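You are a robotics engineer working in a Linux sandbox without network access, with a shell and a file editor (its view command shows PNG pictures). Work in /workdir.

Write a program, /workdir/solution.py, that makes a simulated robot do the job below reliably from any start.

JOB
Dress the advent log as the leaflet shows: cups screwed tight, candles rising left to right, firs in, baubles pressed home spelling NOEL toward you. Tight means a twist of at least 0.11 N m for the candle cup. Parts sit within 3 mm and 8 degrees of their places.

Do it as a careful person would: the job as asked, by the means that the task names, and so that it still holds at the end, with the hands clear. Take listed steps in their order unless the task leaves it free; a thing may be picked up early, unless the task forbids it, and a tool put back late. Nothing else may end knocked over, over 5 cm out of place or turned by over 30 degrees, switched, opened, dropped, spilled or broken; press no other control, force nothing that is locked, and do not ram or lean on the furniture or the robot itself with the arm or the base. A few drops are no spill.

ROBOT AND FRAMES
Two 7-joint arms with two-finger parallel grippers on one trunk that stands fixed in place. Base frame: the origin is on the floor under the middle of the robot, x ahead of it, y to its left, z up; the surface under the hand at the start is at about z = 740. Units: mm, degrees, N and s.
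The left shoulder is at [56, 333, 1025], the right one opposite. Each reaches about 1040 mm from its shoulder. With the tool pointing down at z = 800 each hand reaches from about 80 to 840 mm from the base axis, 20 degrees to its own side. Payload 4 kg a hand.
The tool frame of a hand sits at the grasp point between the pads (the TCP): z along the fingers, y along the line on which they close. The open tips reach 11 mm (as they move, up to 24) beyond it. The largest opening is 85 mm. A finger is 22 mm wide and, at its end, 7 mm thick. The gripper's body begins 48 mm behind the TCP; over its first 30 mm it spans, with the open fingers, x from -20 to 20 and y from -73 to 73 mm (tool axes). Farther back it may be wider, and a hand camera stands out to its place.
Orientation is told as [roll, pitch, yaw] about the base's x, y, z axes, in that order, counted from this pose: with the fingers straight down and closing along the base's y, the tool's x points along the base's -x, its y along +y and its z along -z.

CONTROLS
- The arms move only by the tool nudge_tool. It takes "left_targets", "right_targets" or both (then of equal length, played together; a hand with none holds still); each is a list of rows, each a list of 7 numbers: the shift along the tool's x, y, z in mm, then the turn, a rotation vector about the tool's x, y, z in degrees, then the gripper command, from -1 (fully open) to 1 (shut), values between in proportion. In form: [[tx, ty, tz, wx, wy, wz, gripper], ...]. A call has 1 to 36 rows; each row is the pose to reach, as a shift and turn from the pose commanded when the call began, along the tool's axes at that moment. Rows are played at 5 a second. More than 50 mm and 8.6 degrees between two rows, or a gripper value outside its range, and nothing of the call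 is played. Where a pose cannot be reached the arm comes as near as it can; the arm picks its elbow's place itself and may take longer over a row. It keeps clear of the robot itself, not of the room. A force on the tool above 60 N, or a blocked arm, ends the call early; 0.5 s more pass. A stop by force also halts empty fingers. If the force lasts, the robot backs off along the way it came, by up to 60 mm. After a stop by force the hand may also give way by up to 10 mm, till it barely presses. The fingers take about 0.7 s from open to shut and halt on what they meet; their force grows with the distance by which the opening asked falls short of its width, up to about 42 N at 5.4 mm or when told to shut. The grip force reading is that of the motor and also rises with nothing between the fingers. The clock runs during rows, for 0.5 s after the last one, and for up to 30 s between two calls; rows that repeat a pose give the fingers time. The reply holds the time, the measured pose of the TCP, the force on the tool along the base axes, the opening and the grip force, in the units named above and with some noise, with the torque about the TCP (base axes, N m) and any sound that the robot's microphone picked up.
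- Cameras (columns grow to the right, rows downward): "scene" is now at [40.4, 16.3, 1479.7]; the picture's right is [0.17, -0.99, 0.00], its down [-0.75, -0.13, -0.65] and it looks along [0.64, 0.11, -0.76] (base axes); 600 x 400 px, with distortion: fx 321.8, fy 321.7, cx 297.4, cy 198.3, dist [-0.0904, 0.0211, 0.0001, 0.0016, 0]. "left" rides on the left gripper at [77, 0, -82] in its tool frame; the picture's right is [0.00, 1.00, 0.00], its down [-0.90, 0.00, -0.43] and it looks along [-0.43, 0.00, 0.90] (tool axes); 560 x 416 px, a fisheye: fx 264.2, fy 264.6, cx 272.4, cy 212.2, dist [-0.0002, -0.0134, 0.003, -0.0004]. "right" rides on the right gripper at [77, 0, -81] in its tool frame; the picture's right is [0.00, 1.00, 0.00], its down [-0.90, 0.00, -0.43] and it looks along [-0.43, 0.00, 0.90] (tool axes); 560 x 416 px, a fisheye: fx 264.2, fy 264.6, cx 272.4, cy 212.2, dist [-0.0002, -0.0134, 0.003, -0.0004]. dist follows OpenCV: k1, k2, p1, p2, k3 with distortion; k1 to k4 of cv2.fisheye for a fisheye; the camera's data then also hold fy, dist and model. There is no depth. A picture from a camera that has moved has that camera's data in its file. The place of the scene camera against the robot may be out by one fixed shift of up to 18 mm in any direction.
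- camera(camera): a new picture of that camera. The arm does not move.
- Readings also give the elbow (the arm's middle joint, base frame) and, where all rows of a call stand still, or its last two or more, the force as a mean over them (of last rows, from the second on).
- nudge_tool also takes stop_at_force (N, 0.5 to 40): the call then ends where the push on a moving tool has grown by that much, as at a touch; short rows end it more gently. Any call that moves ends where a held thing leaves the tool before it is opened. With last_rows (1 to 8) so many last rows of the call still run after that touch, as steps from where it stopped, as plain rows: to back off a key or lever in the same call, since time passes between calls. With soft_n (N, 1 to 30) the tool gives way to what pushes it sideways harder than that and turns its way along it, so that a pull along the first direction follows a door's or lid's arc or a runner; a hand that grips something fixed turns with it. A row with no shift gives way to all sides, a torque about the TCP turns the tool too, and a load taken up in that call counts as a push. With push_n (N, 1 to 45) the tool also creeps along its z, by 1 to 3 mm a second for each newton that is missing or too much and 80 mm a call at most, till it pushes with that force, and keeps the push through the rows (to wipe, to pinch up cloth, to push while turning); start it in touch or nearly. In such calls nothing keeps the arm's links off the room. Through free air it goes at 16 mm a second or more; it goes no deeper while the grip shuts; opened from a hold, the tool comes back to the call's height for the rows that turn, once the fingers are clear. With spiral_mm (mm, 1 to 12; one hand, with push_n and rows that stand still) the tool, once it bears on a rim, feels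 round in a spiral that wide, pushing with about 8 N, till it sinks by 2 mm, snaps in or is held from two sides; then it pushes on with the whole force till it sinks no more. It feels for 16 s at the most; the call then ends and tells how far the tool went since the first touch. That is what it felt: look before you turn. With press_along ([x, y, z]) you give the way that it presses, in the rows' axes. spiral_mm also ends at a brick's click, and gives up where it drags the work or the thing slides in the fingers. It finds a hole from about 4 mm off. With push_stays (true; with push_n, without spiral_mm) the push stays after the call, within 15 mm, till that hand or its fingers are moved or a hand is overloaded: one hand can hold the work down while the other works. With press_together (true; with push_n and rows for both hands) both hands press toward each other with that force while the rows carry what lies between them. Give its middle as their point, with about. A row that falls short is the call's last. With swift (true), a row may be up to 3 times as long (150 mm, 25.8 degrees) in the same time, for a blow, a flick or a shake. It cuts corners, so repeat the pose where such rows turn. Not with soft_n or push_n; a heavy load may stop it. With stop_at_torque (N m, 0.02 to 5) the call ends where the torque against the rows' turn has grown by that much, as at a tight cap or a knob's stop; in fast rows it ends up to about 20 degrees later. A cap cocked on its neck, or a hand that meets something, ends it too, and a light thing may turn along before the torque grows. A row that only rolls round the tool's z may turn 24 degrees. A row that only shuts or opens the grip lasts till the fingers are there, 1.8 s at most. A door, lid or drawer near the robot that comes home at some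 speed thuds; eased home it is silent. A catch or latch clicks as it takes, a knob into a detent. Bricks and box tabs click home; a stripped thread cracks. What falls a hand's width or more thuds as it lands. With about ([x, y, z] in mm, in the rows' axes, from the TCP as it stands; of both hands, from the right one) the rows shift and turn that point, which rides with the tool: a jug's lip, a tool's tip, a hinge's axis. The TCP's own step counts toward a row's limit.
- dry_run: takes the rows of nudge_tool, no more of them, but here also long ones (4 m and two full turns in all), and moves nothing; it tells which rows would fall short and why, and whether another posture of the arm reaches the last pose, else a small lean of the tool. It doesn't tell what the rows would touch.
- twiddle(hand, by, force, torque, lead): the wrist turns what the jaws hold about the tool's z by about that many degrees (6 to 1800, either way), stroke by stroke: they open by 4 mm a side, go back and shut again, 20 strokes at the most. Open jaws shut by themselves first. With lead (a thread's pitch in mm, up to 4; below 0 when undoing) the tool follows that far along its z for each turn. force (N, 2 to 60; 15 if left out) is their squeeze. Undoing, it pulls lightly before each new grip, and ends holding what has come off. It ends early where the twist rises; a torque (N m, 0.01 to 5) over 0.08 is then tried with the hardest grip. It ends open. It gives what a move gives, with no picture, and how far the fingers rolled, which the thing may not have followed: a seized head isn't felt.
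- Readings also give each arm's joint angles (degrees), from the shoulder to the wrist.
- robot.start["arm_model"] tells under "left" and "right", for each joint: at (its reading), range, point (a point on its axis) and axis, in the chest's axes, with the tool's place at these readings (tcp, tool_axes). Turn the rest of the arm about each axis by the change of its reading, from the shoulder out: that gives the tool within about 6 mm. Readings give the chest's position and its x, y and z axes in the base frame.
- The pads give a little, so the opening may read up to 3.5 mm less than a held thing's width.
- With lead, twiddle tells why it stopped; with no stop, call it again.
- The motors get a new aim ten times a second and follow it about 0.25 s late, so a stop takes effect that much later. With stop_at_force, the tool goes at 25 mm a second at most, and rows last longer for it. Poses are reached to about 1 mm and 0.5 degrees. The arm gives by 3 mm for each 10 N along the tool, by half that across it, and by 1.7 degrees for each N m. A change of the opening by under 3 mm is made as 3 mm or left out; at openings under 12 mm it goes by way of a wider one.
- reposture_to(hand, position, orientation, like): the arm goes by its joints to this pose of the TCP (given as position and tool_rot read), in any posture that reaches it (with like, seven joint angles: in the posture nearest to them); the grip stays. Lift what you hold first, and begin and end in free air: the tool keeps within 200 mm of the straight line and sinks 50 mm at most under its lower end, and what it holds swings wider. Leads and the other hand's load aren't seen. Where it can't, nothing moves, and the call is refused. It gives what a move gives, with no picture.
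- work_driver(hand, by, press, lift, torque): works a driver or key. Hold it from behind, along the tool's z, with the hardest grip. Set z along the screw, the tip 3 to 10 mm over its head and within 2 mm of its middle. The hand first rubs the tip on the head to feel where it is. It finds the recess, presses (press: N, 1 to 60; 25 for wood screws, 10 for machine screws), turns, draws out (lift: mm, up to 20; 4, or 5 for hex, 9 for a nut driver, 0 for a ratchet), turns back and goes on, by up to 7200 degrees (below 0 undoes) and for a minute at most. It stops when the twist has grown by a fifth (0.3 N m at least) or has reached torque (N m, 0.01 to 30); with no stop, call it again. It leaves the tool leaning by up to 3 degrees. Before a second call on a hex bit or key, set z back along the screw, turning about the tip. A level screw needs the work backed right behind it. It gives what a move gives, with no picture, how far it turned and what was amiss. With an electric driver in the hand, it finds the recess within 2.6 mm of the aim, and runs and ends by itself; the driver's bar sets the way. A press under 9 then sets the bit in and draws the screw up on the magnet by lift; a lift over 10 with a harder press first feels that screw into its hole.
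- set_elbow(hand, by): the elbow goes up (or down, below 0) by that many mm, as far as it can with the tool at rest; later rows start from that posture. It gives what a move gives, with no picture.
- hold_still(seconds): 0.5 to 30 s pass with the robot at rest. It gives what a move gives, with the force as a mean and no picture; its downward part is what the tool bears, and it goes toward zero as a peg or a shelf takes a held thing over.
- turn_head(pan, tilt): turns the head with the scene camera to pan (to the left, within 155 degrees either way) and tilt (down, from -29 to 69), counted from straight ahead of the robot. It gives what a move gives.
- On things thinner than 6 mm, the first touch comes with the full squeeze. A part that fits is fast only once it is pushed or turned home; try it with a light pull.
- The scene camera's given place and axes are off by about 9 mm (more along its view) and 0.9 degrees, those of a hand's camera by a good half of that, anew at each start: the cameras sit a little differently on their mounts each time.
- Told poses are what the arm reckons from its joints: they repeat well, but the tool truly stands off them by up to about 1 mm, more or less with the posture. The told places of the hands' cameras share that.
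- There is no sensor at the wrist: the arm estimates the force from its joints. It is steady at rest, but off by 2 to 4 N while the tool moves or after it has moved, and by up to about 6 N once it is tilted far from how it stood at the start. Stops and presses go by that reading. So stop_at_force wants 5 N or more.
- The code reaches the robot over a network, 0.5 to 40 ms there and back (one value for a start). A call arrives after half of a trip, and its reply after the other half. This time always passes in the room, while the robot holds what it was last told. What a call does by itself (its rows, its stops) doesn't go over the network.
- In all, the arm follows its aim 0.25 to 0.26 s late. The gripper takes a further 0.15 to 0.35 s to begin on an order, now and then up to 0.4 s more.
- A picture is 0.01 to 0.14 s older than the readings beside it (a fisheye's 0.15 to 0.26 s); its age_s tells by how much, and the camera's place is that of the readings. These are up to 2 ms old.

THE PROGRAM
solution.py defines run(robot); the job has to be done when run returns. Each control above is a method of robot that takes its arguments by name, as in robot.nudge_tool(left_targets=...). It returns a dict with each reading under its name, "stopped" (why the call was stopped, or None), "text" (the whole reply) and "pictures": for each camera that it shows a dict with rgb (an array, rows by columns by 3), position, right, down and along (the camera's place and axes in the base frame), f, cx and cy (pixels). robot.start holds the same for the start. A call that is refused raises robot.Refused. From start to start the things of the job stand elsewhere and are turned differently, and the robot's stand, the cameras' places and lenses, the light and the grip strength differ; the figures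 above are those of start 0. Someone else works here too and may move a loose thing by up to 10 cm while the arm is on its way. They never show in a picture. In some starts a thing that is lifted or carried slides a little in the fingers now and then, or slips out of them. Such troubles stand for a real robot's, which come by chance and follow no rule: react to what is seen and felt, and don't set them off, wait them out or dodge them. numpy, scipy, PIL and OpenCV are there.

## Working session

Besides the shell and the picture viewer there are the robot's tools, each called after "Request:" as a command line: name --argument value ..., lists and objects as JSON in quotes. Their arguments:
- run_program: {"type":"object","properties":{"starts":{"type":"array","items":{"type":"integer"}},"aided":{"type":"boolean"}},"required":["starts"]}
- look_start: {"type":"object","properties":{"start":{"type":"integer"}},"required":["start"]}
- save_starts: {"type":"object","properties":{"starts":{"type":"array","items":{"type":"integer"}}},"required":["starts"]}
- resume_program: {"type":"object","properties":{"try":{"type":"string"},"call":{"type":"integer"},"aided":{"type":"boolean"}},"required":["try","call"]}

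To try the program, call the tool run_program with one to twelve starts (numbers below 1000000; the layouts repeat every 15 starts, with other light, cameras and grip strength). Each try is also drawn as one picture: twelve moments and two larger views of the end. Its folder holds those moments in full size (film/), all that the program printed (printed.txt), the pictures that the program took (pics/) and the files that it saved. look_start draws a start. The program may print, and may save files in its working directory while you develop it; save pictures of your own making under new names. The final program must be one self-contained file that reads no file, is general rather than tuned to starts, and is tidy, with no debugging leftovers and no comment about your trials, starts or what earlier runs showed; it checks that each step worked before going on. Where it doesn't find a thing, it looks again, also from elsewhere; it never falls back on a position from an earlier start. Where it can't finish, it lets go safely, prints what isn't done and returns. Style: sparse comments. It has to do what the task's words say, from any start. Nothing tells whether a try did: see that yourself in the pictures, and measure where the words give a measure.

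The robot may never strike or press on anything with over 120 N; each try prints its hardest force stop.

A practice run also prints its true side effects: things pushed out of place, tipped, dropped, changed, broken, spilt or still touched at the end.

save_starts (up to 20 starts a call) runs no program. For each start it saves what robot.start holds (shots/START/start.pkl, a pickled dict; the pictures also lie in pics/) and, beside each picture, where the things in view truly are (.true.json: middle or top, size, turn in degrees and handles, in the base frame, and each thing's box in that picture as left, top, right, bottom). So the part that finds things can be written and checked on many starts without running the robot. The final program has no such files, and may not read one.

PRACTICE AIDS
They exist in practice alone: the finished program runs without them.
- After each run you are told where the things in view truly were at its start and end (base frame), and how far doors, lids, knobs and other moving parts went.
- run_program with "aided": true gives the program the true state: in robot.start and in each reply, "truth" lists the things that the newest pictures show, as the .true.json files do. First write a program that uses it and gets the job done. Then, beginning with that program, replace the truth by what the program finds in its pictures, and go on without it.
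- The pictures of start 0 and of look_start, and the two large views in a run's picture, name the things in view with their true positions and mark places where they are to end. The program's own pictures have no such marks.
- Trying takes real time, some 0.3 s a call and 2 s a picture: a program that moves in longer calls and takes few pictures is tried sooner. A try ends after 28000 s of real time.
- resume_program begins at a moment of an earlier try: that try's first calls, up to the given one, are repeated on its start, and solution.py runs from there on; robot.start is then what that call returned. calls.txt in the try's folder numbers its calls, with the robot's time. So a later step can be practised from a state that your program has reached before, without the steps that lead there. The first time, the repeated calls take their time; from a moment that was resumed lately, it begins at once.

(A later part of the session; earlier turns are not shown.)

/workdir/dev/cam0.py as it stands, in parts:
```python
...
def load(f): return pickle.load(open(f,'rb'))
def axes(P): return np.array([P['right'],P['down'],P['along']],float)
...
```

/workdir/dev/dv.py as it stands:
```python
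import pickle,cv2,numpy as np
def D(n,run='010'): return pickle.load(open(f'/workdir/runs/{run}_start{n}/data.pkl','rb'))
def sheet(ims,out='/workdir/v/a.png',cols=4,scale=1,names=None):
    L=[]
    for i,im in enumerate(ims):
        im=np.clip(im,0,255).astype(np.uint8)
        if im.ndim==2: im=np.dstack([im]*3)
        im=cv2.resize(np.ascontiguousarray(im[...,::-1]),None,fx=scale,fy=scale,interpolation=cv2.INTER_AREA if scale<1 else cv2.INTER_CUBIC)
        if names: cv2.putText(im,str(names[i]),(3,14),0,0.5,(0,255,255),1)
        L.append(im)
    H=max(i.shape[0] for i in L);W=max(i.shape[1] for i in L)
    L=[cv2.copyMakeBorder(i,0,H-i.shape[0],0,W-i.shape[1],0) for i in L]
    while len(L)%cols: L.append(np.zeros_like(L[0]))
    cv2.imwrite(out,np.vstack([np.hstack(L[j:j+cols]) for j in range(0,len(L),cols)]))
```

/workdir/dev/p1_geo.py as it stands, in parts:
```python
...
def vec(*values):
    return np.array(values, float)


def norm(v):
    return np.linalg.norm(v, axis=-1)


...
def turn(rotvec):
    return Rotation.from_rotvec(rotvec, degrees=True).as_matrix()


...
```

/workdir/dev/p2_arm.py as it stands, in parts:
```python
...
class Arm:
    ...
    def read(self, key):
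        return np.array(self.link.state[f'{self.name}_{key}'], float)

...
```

```bash
cd /workdir/dev; python3 -c "
from dv import *
d=D(16)
print(list(d.keys()))
for t in d['T']: print({k:v for k,v in t.items() if k!='box'})
print({k:(v if k not in('rgb','truth') else None) for k,v in d['sv_left'].items()})
print({k:(v if k not in('rgb','truth') else None) for k,v in d['scene'].items()})
sheet([d['sv_left']['rgb'][::-1,::-1],d['sv_right']['rgb'][::-1,::-1],d['scene']['rgb'],d['cal_left0']['rgb'][::-1,::-1]],cols=2,scale=1.5)
"
```

```text
['sv_left', 'sv_right', 'scene', 'cal_left0', 'cal_left1', 'cal_left2', 'cal_left3', 'cal_left4', 'bau0s', 'bau1a', 'bau1b', 'bau2a', 'bau2b', 'bau3a', 'bau3b', 'rack', 'fir', 'cal_right0', 'cal_right1', 'cal_right2', 'cal_right3', 'cal_right4', 'cup0', 'cup1', 'crack', 'crack2', 'T']
{'name': 'birch log', 'centre': [716.0, -80.0, 768.0], 'size': [360.0, 114.0, 56.0], 'yaw': -92.0, 'tilt': 0, 'foot_top_z': [740.0, 796.0]}
{'name': 'advent candle', 'centre': [710.0, -416.0, 775.0], 'size': [22.0, 22.0, 62.0], 'yaw': -82.0, 'tilt': 0, 'foot_top_z': [744.0, 806.0]}
{'name': 'advent candle', 'centre': [764.0, -344.0, 783.0], 'size': [22.0, 22.0, 77.0], 'yaw': -82.0, 'tilt': 0, 'foot_top_z': [744.0, 821.0]}
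{'name': 'advent candle', 'centre': [701.0, -353.0, 790.0], 'size': [22.0, 22.0, 92.0], 'yaw': -82.0, 'tilt': 0, 'foot_top_z': [744.0, 836.0]}
{'name': 'advent candle', 'centre': [773.0, -407.0, 798.0], 'size': [22.0, 22.0, 107.0], 'yaw': -82.0, 'tilt': 0, 'foot_top_z': [744.0, 851.0]}
{'name': 'flat fir', 'centre': [765.0, 281.0, 794.0], 'size': [48.0, 4.0, 92.0], 'yaw': -89.0, 'tilt': 0, 'foot_top_z': [748.0, 840.0]}
{'name': 'flat fir', 'centre': [767.0, 201.0, 794.0], 'size': [48.0, 4.0, 92.0], 'yaw': -89.0, 'tilt': 0, 'foot_top_z': [748.0, 840.0]}
{'name': 'candle cup', 'centre': [493.0, -261.0, 754.0], 'size': [30.0, 30.0, 28.0], 'yaw': 17.0, 'tilt': 0, 'foot_top_z': [740.0, 768.0]}
{'name': 'letter bauble', 'centre': [685.0, 204.0, 779.0], 'size': [45.0, 45.0, 67.0], 'yaw': -89.0, 'tilt': 0, 'foot_top_z': [746.0, 813.0]}
{'name': 'candle cup', 'centre': [531.0, -410.0, 754.0], 'size': [30.0, 30.0, 28.0], 'yaw': -36.0, 'tilt': 0, 'foot_top_z': [740.0, 768.0]}
{'name': 'letter bauble', 'centre': [399.0, 130.0, 757.0], 'size': [45.0, 45.0, 67.0], 'yaw': -76.0, 'tilt': 62, 'foot_top_z': [722.0, 793.0]}
{'name': 'candle cup', 'centre': [581.0, -208.0, 754.0], 'size': [30.0, 30.0, 28.0], 'yaw': 107.0, 'tilt': 0, 'foot_top_z': [740.0, 768.0]}
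{'name': 'letter bauble', 'centre': [618.0, 319.0, 765.0], 'size': [45.0, 45.0, 67.0], 'yaw': 132.0, 'tilt': 103, 'foot_top_z': [729.0, 801.0]}
{'name': 'candle cup', 'centre': [627.0, -311.0, 754.0], 'size': [30.0, 30.0, 28.0], 'yaw': -89.0, 'tilt': 0, 'foot_top_z': [740.0, 768.0]}
{'name': 'letter bauble', 'centre': [513.0, 71.0, 757.0], 'size': [45.0, 45.0, 67.0], 'yaw': -101.0, 'tilt': 62, 'foot_top_z': [722.0, 793.0]}
{'name': 'pick rack', 'centre': [684.0, 239.0, 750.0], 'size': [140.0, 230.0, 20.0], 'yaw': -89.0, 'tilt': 0, 'foot_top_z': [740.0, 760.0]}
{'name': 'longest branch', 'centre': [665.0, 385.0, 747.0], 'size': [282.0, 24.0, 14.0], 'yaw': 0.0, 'tilt': 0, 'foot_top_z': [740.0, 754.0]}
{'name': 'tree topper', 'centre': [555.0, 620.0, 781.0], 'size': [33.0, 33.0, 82.0], 'yaw': -90.0, 'tilt': 0, 'foot_top_z': [740.0, 822.0]}
{'name': 'leaflet', 'centre': [910.0, -70.0, 873.0], 'size': [420.0, 193.0, 265.0], 'yaw': -92.0, 'tilt': 0, 'foot_top_z': [740.0, 1005.0]}
{'name': 'candle rack', 'centre': [737.0, -380.0, 748.0], 'size': [120.0, 120.0, 16.0], 'yaw': -82.0, 'tilt': 0, 'foot_top_z': [740.0, 756.0]}
{'position': array([ 309.6,  299.6, 1116.9]), 'right': array([ 0.0031,  1.    , -0.0032]), 'down': array([ 8.142e-01, -7.000e-04,  5.806e-01]), 'along': array([ 0.5806, -0.0044, -0.8142]), 'f': 264.2, 'cx': 272.4, 'cy': 212.2, 'fy': 264.6, 'dist': array([-0.0002, -0.0134,  0.003 , -0.0004]), 'model': 'fisheye', 'age_s': 0.186, 'rgb': None, 'truth': None, 'tcp': (array([ 399.5,  299.4, 1050.2]), array([[-0.98480625,  0.00235146,  0.17364076],
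       [ 0.00171881,  0.99999133, -0.00379372],
       [-0.17364818, -0.00343762, -0.98480175]])), 'gap': 85.2, 'hand': 'left', 'q': array([-23.6,  -1.2, -28.3, 107.8,   0. ,  63.3, 175.4])}
{'position': array([  36.1,  -12.1, 1473.7]), 'right': array([-0.1297, -0.9916,  0.    ]), 'down': array([-0.79  ,  0.1033, -0.6044]), 'along': array([ 0.5993, -0.0784, -0.7967]), 'f': 258.4, 'cx': 297.4, 'cy': 198.3, 'fy': 258.3, 'dist': array([-0.0904,  0.0211,  0.0001,  0.0016,  0.    ]), 'model': 'radial', 'age_s': 0.026, 'rgb': None, 'truth': None}
```

View /workdir/v/a.png

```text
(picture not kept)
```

```bash
cd /workdir/dev; python3 -c "
from dv import *
import pickle
ims=[]
for n in range(15):
    s=pickle.load(open(f'/workdir/shots/{n}/start.pkl','rb'))
    ims.append(s['pictures']['scene']['rgb'])
sheet(ims,cols=4,scale=0.8,names=list(range(15)))
"
```

```text
(no output)
```

View /workdir/v/a.png

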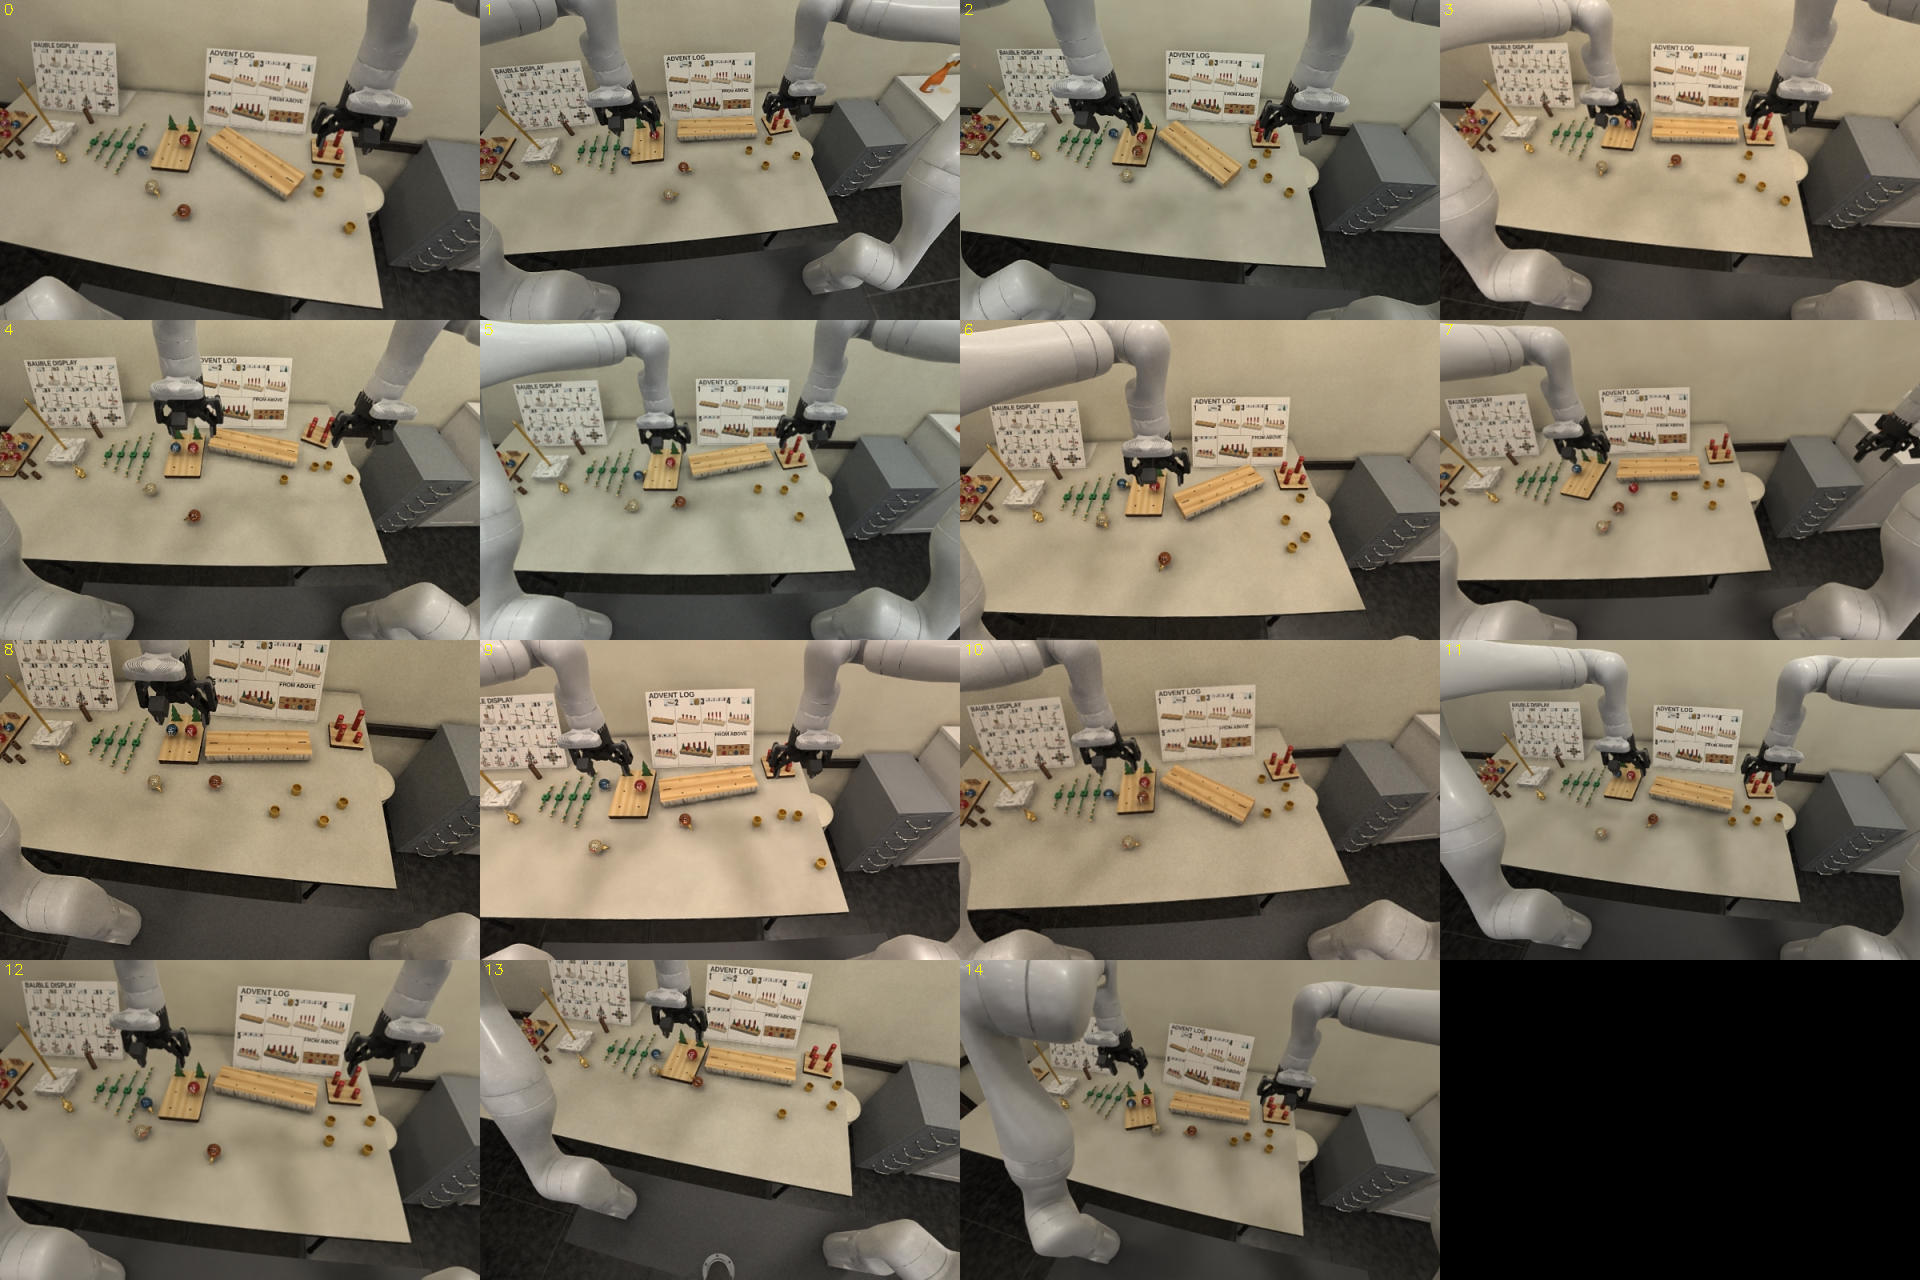

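```bash
cd /workdir/dev; cat > tr.py <<'E'
import json,pickle,numpy as np
def truth(n):
    T={}
    for c in ('scene','left','right'):
        for t in json.load(open(f'/workdir/shots/{n%15}/pics/000_{c}.true.json'))['things']: T[(t['name'],tuple(t['centre']))]=t
    return list(T.values())
def of(T,name): return [t for t in T if t['name']==name]
E
python3 -c "
from tr import *
names=set()
for n in range(15):
    T=truth(n); names|={t['name'] for t in T}
    f=lambda t:'(%d,%d,%d)'%(t['centre'][0],t['centre'][1],t['yaw'])
    print(n,'log',*[f(t) for t in of(T,'birch log')],'pr',*[f(t) for t in of(T,'pick rack')],'cr',*[f(t) for t in of(T,'candle rack')],'lf',*[f(t) for t in of(T,'leaflet') if t['centre'][1]<300],'br',*[f(t) for t in of(T,'longest branch')])
    print('   cups',*['(%d,%d)'%tuple(t['centre'][:2]) for t in of(T,'candle cup')],' b',*[f(t)+'t%d'%t['tilt'] for t in of(T,'letter bauble')])
print(names)
"
```

```text
0 log (650,55,-123) pr cr lf br
   cups (557,-175) (437,-261) (630,-174) (647,-247)  b (688,316,-88)t0 (482,368,-128)t62 (642,470,6)t62 (412,253,101)t62
1 log (716,-80,-92) pr cr (737,-380,-82) lf br
   cups (493,-261) (531,-410) (581,-208) (627,-311)  b (685,204,-89)t0 (399,130,-76)t62 (618,319,132)t103 (513,71,-101)t62
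2 log (629,49,51) pr (665,315,-90) cr lf br
   cups (530,-226) (473,-297) (593,-173) (652,-237)  b (665,280,-90)t0 (497,313,74)t62 (715,424,0)t62 (590,280,-90)t0
3 log (710,21,-86) pr (710,337,-92) cr lf br
   cups (461,-236) (410,-315) (491,-165) (603,-202)  b (709,302,-92)t0 (484,372,-179)t62 (711,372,-92)t0 (544,93,129)t62
4 log (697,-65,-104) pr (665,215,-90) cr lf br
   cups (539,-174) (546,-433) (613,-365) (605,-307)  b (665,180,-90)t0 (489,329,75)t62 (665,250,-90)t0 (379,156,100)t62
5 log (702,-83,104) pr (669,212,-91) cr lf br
   cups (551,-186) (422,-327) (545,-293) (606,-353)  b (669,177,-91)t0 (472,312,94)t62 (626,303,125)t91 (485,131,108)t62
6 log (675,-79,117) pr (683,215,-90) cr lf br
   cups (425,-304) (463,-362) (536,-310) (638,-397)  b (683,180,-90)t0 (538,359,38)t62 (719,315,117)t91 (382,124,156)t62
7 log (680,49,-90) pr (669,380,-106) cr lf br
   cups (537,-16) (482,-165) (586,-156) (594,-220)  b (590,151,81)t62 (414,254,-37)t62 (678,414,-106)t0 (491,215,-95)t62
8 log (671,33,-84) pr cr lf br
   cups (421,-37) (403,-183) (507,-103) (472,-246)  b (701,273,-87)t0 (483,351,-136)t62 (698,343,-87)t0 (517,156,-13)t62
9 log (691,18,-79) pr (677,302,-91) cr lf br
   cups (551,-296) (368,-328) (532,-149) (560,-241)  b (677,267,-91)t0 (443,373,-83)t62 (723,421,-9)t62 (532,91,-140)t62
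10 log (611,-59,54) pr (665,215,-90) cr lf br
   cups (506,-275) (531,-368) (675,-296) (624,-383)  b (665,180,-90)t0 (420,215,-97)t62 (642,317,-70)t62 (590,180,-90)t0
11 log (637,18,-98) pr cr (724,-295,-84) lf br
   cups (516,-158) (555,-357) (584,-226) (528,-263)  b (700,309,-94)t0 (407,364,24)t62 (705,379,-94)t0 (478,171,145)t62
12 log (711,-20,-100) pr (665,265,-90) cr lf br
   cups (515,-232) (492,-350) (595,-245) (611,-382)  b (665,230,-90)t0 (489,365,-28)t62 (592,382,125)t62 (427,125,171)t62
13 log (671,16,-90) pr (665,294,-94) cr lf br
   cups (474,-128) (657,-342) (621,-227) (551,-315)  b (662,259,-94)t0 (571,388,72)t101 (670,419,-24)t62 (554,218,-117)t101
14 log (688,118,-89) pr cr (736,-189,-87) lf br
   cups (528,-13) (525,-158) (566,-67) (607,-158)  b (637,410,-65)t0 (518,327,146)t62 (608,474,-65)t0 (538,178,98)t62
{'candle rack', 'birch log', 'candle cup', 'letter bauble', 'pick rack', 'flat fir', 'advent candle'}
```

```bash
cd /workdir/dev; python3 -c "
from dv import *
ims=[];nm=[]
for n in (16,19,20,28):
    d=D(n)
    for k in d:
        if k.startswith('bau'):
            from cam0 import *
            P=d[k]; im=P['rgb'][::-1,::-1]
            ims.append(im[128:308,190:380]); nm.append(f'{n}{k[3:]}')
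sheet(ims,cols=7,scale=1.45,names=nm)
"
```

```text
(no output)
```

View /workdir/v/a.png

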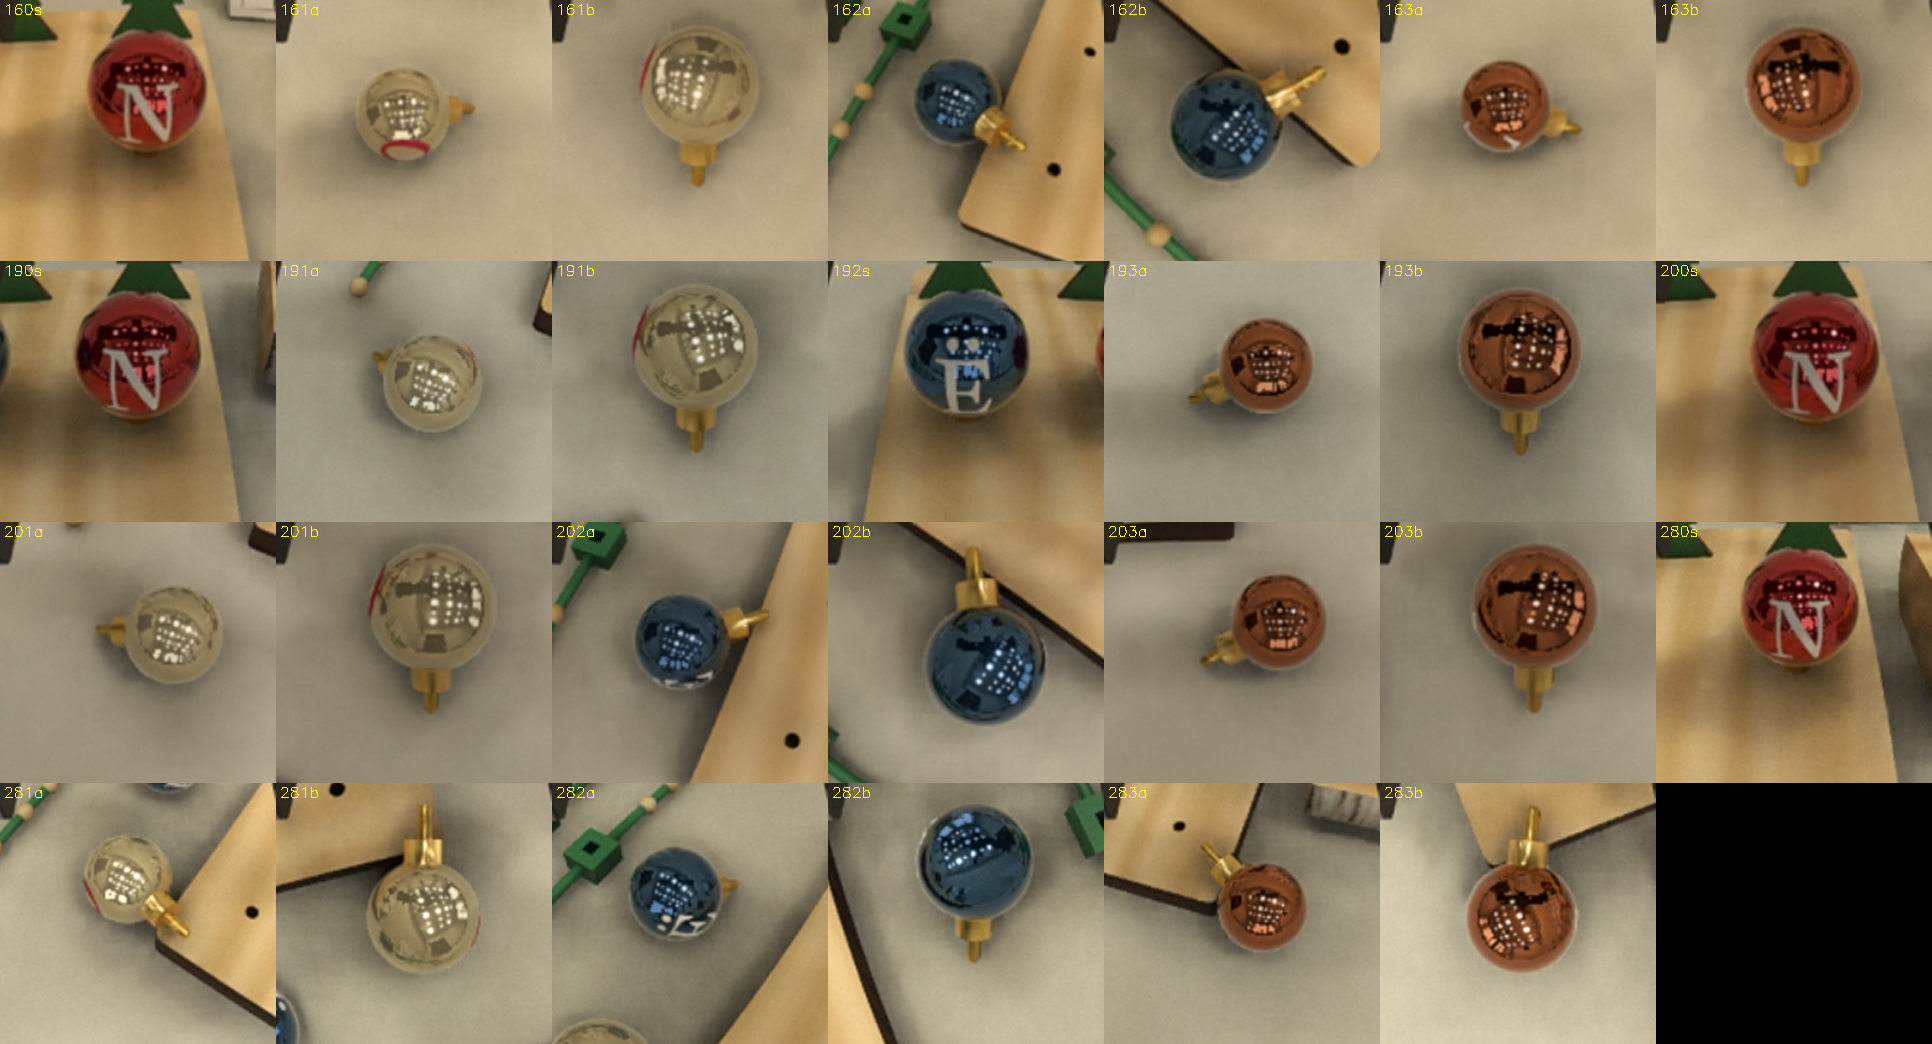

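```bash
cd /workdir/dev; cat > c1.py <<'E'
from dv import *; from cam0 import *
for n in (16,19,20,28):
    d=D(n); print(n)
    for k,P in d.items():
        if k=='T': continue
        im=P['rgb'].astype(float)[::4,::4]; h,w=im.shape[:2]
        uv=np.dstack(np.meshgrid(np.arange(w)*4,np.arange(h)*4)); X=onz(P,uv,740); r=ray(P,uv)
        m=(r[...,2]<0)&(X[...,0]>320)&(X[...,0]<820)&(abs(X[...,1])<500)&(im.min(-1)>70)&(np.log((im[...,0]+1)/(im[...,2]+1))<.45)
        c=np.median(im[m],0); L=np.log(im[m])
        if n in(16,20) or k in('sv_left','sv_right','scene'): print('  %-11s'%k,m.sum(),c.round(),'rg %.3f gb %.3f'%(np.log(c[0]/c[1]),np.log(c[1]/c[2])),'sd %.3f %.3f'%(np.std(L[:,0]-L[:,1]),np.std(L[:,1]-L[:,2])))
E
python3 c1.py
```

```text
16
  sv_left     4252 [196. 178. 144.] rg 0.096 gb 0.212 sd 0.020 0.021
  sv_right    4393 [196. 181. 153.] rg 0.080 gb 0.168 sd 0.012 0.016
  scene       1681 [179. 167. 138.] rg 0.069 gb 0.191 sd 0.016 0.021
  cal_left0   4849 [184. 167. 135.] rg 0.097 gb 0.213 sd 0.012 0.015
  cal_left1   4599 [163. 148. 117.] rg 0.097 gb 0.235 sd 0.012 0.014
  cal_left2   4558 [173. 157. 127.] rg 0.097 gb 0.212 sd 0.011 0.013
  cal_left3   4425 [159. 144. 115.] rg 0.099 gb 0.225 sd 0.012 0.015
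  cal_left4   4621 [169. 153. 122.] rg 0.099 gb 0.226 sd 0.016 0.018
  bau0s       3368 [169. 153. 122.] rg 0.099 gb 0.226 sd 0.033 0.033
  bau1a       7056 [186. 169. 137.] rg 0.096 gb 0.210 sd 0.009 0.014
  bau1b       7409 [178. 161. 130.] rg 0.100 gb 0.214 sd 0.011 0.018
  bau2a       6079 [170. 154. 124.] rg 0.099 gb 0.217 sd 0.018 0.024
  bau2b       6818 [170. 155. 125.] rg 0.092 gb 0.215 sd 0.031 0.028
  bau3a       9552 [184. 167. 135.] rg 0.097 gb 0.213 sd 0.015 0.018
  bau3b       8789 [188. 171. 139.] rg 0.095 gb 0.207 sd 0.010 0.017
  rack        5092 [179. 163. 131.] rg 0.094 gb 0.219 sd 0.022 0.024
  fir         2238 [160. 145. 114.] rg 0.098 gb 0.241 sd 0.023 0.022
  cal_right0  5152 [179. 165. 138.] rg 0.081 gb 0.179 sd 0.020 0.019
  cal_right1  4827 [145. 133. 110.] rg 0.086 gb 0.190 sd 0.013 0.014
  cal_right2  4766 [160. 148. 123.] rg 0.078 gb 0.185 sd 0.012 0.015
  cal_right3  4412 [152. 140. 116.] rg 0.082 gb 0.188 sd 0.010 0.015
  cal_right4  5182 [180. 166. 138.] rg 0.081 gb 0.185 sd 0.011 0.015
  cup0        10554 [181. 167. 140.] rg 0.081 gb 0.176 sd 0.008 0.015
  cup1        7859 [161. 148. 124.] rg 0.084 gb 0.177 sd 0.007 0.014
  crack       3837 [175. 161. 135.] rg 0.083 gb 0.176 sd 0.010 0.016
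  crack2      3329 [165. 152. 125.] rg 0.082 gb 0.196 sd 0.011 0.017
19
  sv_left     4336 [188. 181. 157.] rg 0.038 gb 0.142 sd 0.027 0.032
  sv_right    4321 [214. 183. 147.] rg 0.156 gb 0.219 sd 0.011 0.013
  scene       1881 [179. 166. 140.] rg 0.075 gb 0.170 sd 0.016 0.021
20
  sv_left     4235 [169. 158. 135.] rg 0.067 gb 0.157 sd 0.019 0.023
  sv_right    4375 [193. 181. 159.] rg 0.064 gb 0.130 sd 0.020 0.024
  scene       2842 [162. 152. 133.] rg 0.064 gb 0.134 sd 0.021 0.026
  cal_left0   4918 [160. 150. 127.] rg 0.065 gb 0.166 sd 0.016 0.019
  cal_left1   3847 [131. 122. 102.] rg 0.071 gb 0.179 sd 0.015 0.015
  cal_left2   4637 [149. 140. 118.] rg 0.062 gb 0.171 sd 0.015 0.017
  cal_left3   4637 [152. 143. 120.] rg 0.061 gb 0.175 sd 0.015 0.016
  cal_left4   4652 [142. 133. 111.] rg 0.065 gb 0.181 sd 0.017 0.019
  bau0s       2810 [149. 139. 117.] rg 0.069 gb 0.172 sd 0.033 0.036
  bau1a       8034 [161. 151. 128.] rg 0.064 gb 0.165 sd 0.016 0.024
  bau1b       8366 [149. 139. 118.] rg 0.069 gb 0.164 sd 0.016 0.021
  bau2a       5698 [152. 142. 120.] rg 0.068 gb 0.168 sd 0.020 0.027
  bau2b       6663 [163. 153. 129.] rg 0.063 gb 0.171 sd 0.025 0.029
  bau3a       9391 [159. 148. 126.] rg 0.072 gb 0.161 sd 0.015 0.018
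  bau3b       7787 [150. 140. 118.] rg 0.069 gb 0.171 sd 0.015 0.018
  rack        5048 [156. 146. 123.] rg 0.066 gb 0.171 sd 0.021 0.024
  fir         2574 [146. 137. 114.] rg 0.064 gb 0.184 sd 0.025 0.022
  cal_right0  5266 [172. 161. 141.] rg 0.066 gb 0.133 sd 0.023 0.026
  cal_right1  4747 [154. 145. 124.] rg 0.060 gb 0.156 sd 0.020 0.022
  cal_right2  4702 [163. 153. 134.] rg 0.063 gb 0.133 sd 0.019 0.024
  cal_right3  4330 [164. 155. 135.] rg 0.056 gb 0.138 sd 0.017 0.022
  cal_right4  4798 [169. 159. 138.] rg 0.061 gb 0.142 sd 0.019 0.021
  cup0        9776 [172. 162. 143.] rg 0.060 gb 0.125 sd 0.015 0.021
  cup1        7641 [168. 158. 139.] rg 0.061 gb 0.128 sd 0.013 0.018
  crack       3997 [160. 150. 131.] rg 0.065 gb 0.135 sd 0.019 0.024
  crack2      3820 [159. 149. 129.] rg 0.065 gb 0.144 sd 0.019 0.025
28
  sv_left     4130 [203. 192. 162.] rg 0.056 gb 0.170 sd 0.020 0.025
  sv_right    3863 [182. 168. 140.] rg 0.080 gb 0.182 sd 0.011 0.017
  scene       2174 [182. 164. 134.] rg 0.104 gb 0.202 sd 0.018 0.021
```

```bash
cd /workdir/dev; cat > p3_view.py <<'E'


# ---------------------------------------------------------------- pictures

TABLE = 740.0


class View:
    """A picture with its camera; colours are taken relative to the bare table's."""

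    def __init__(self, picture, mount=(0, 0, 0, 0, 0, 0)):
        self.picture = picture
        self.told = np.array([picture['right'], picture['down'], picture['along']], float)
        self.focal = vec(picture['f'], picture['fy'])
        self.middle = vec(picture['cx'], picture['cy'])
        self.remount(mount)
        rgb = np.asarray(picture['rgb'], np.float32) + 6
        self.size = rgb.shape[1::-1]
        self.pixels = np.dstack(np.meshgrid(*map(np.arange, self.size))).astype(float)
        spots, colours = self.on_level(self.pixels[::4, ::4], TABLE), rgb[::4, ::4]
        bare = (spots[..., 0] > 300) & (spots[..., 0] < 850) & (abs(spots[..., 1] - 100) < 550)
        bare &= (colours.min(-1) > 70) & (colours[..., 0] < 1.6 * colours[..., 2])
        self.white = np.median(colours[bare], 0) if bare.sum() > 200 else vec(180, 166, 140)
        self.logs = np.log(rgb / self.white).astype(np.float32)
        smooth = cv2.GaussianBlur(self.logs, (0, 0), 0.7)
        self.light = self.logs.mean(-1)
        self.warm = smooth[..., 0] - smooth[..., 1]
        self.yellow = smooth[..., 1] - smooth[..., 2]

    def remount(self, mount):
        """Corrects the told place of the camera by a shift and a turn in its own axes."""
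        self.origin = self.picture['position'] + np.asarray(mount[:3], float) @ self.told
        self.axes = turn(mount[3:]).T @ self.told

    def project(self, points):
        local = (np.asarray(points, float) - self.origin) @ self.axes.T
        radius = norm(local[..., :2]) + 1e-9
        angle = np.arctan2(radius, local[..., 2])
        return local[..., :2] * (angle * self.bend(angle) / radius)[..., None] * self.focal + self.middle

    def bend(self, angle):
        return 1 + angle ** 2 * np.polyval(self.picture['dist'][::-1], angle ** 2)

    def rays(self, pixels):
        flat = (np.asarray(pixels, float) - self.middle) / self.focal
        angle = radius = norm(flat) + 1e-9
        for _ in range(4):
            angle = radius / self.bend(angle)
        local = np.concatenate([flat * (np.sin(angle) / radius)[..., None], np.cos(angle)[..., None]], -1)
        return local @ self.axes

    def on_level(self, pixels, z):
        rays = self.rays(pixels)
        return self.origin + rays * ((z - self.origin[2]) / np.minimum(rays[..., 2], -1e-3))[..., None]

    def sample(self, image, pixels):
        pixels = np.asarray(pixels, np.float32)
        flat = pixels.reshape(-1, 2)
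        flat = np.pad(flat, ((0, -len(flat) % 512), (0, 0))).reshape(-1, 512, 2)
        values = cv2.remap(image.astype(np.float32, copy=False), flat, None, cv2.INTER_LINEAR)
        return values.reshape(-1, *image.shape[2:])[:pixels[..., 0].size].reshape(pixels.shape[:-1] + image.shape[2:])

    def at(self, image, points):
        return self.sample(image, self.project(points))
E
cat > lib.py <<'E'
import glob,os
for _f in sorted(glob.glob('/workdir/dev/p[0-9]_*.py')): exec(compile(open(_f).read(),_f,'exec'))
from dv import *
from tr import *
E
cat > c2.py <<'E'
from lib import *
ims=[]
for n,k in ((20,'sv_left'),(19,'sv_right'),(28,'bau1a')):
    V=View(D(n)[k]); 
    cm=lambda a,lo,hi: cv2.applyColorMap(np.clip((a-lo)/(hi-lo)*255,0,255).astype(np.uint8),cv2.COLORMAP_TURBO)[::-1,::-1,::-1]
    ims+=[(np.exp(V.logs)*170)[::-1,::-1],cm(V.warm,-.3,.7),cm(V.yellow,-.2,.8)]
sheet(ims,cols=3,scale=1.1)
E
python3 c2.py
```

```text
(no output)
```

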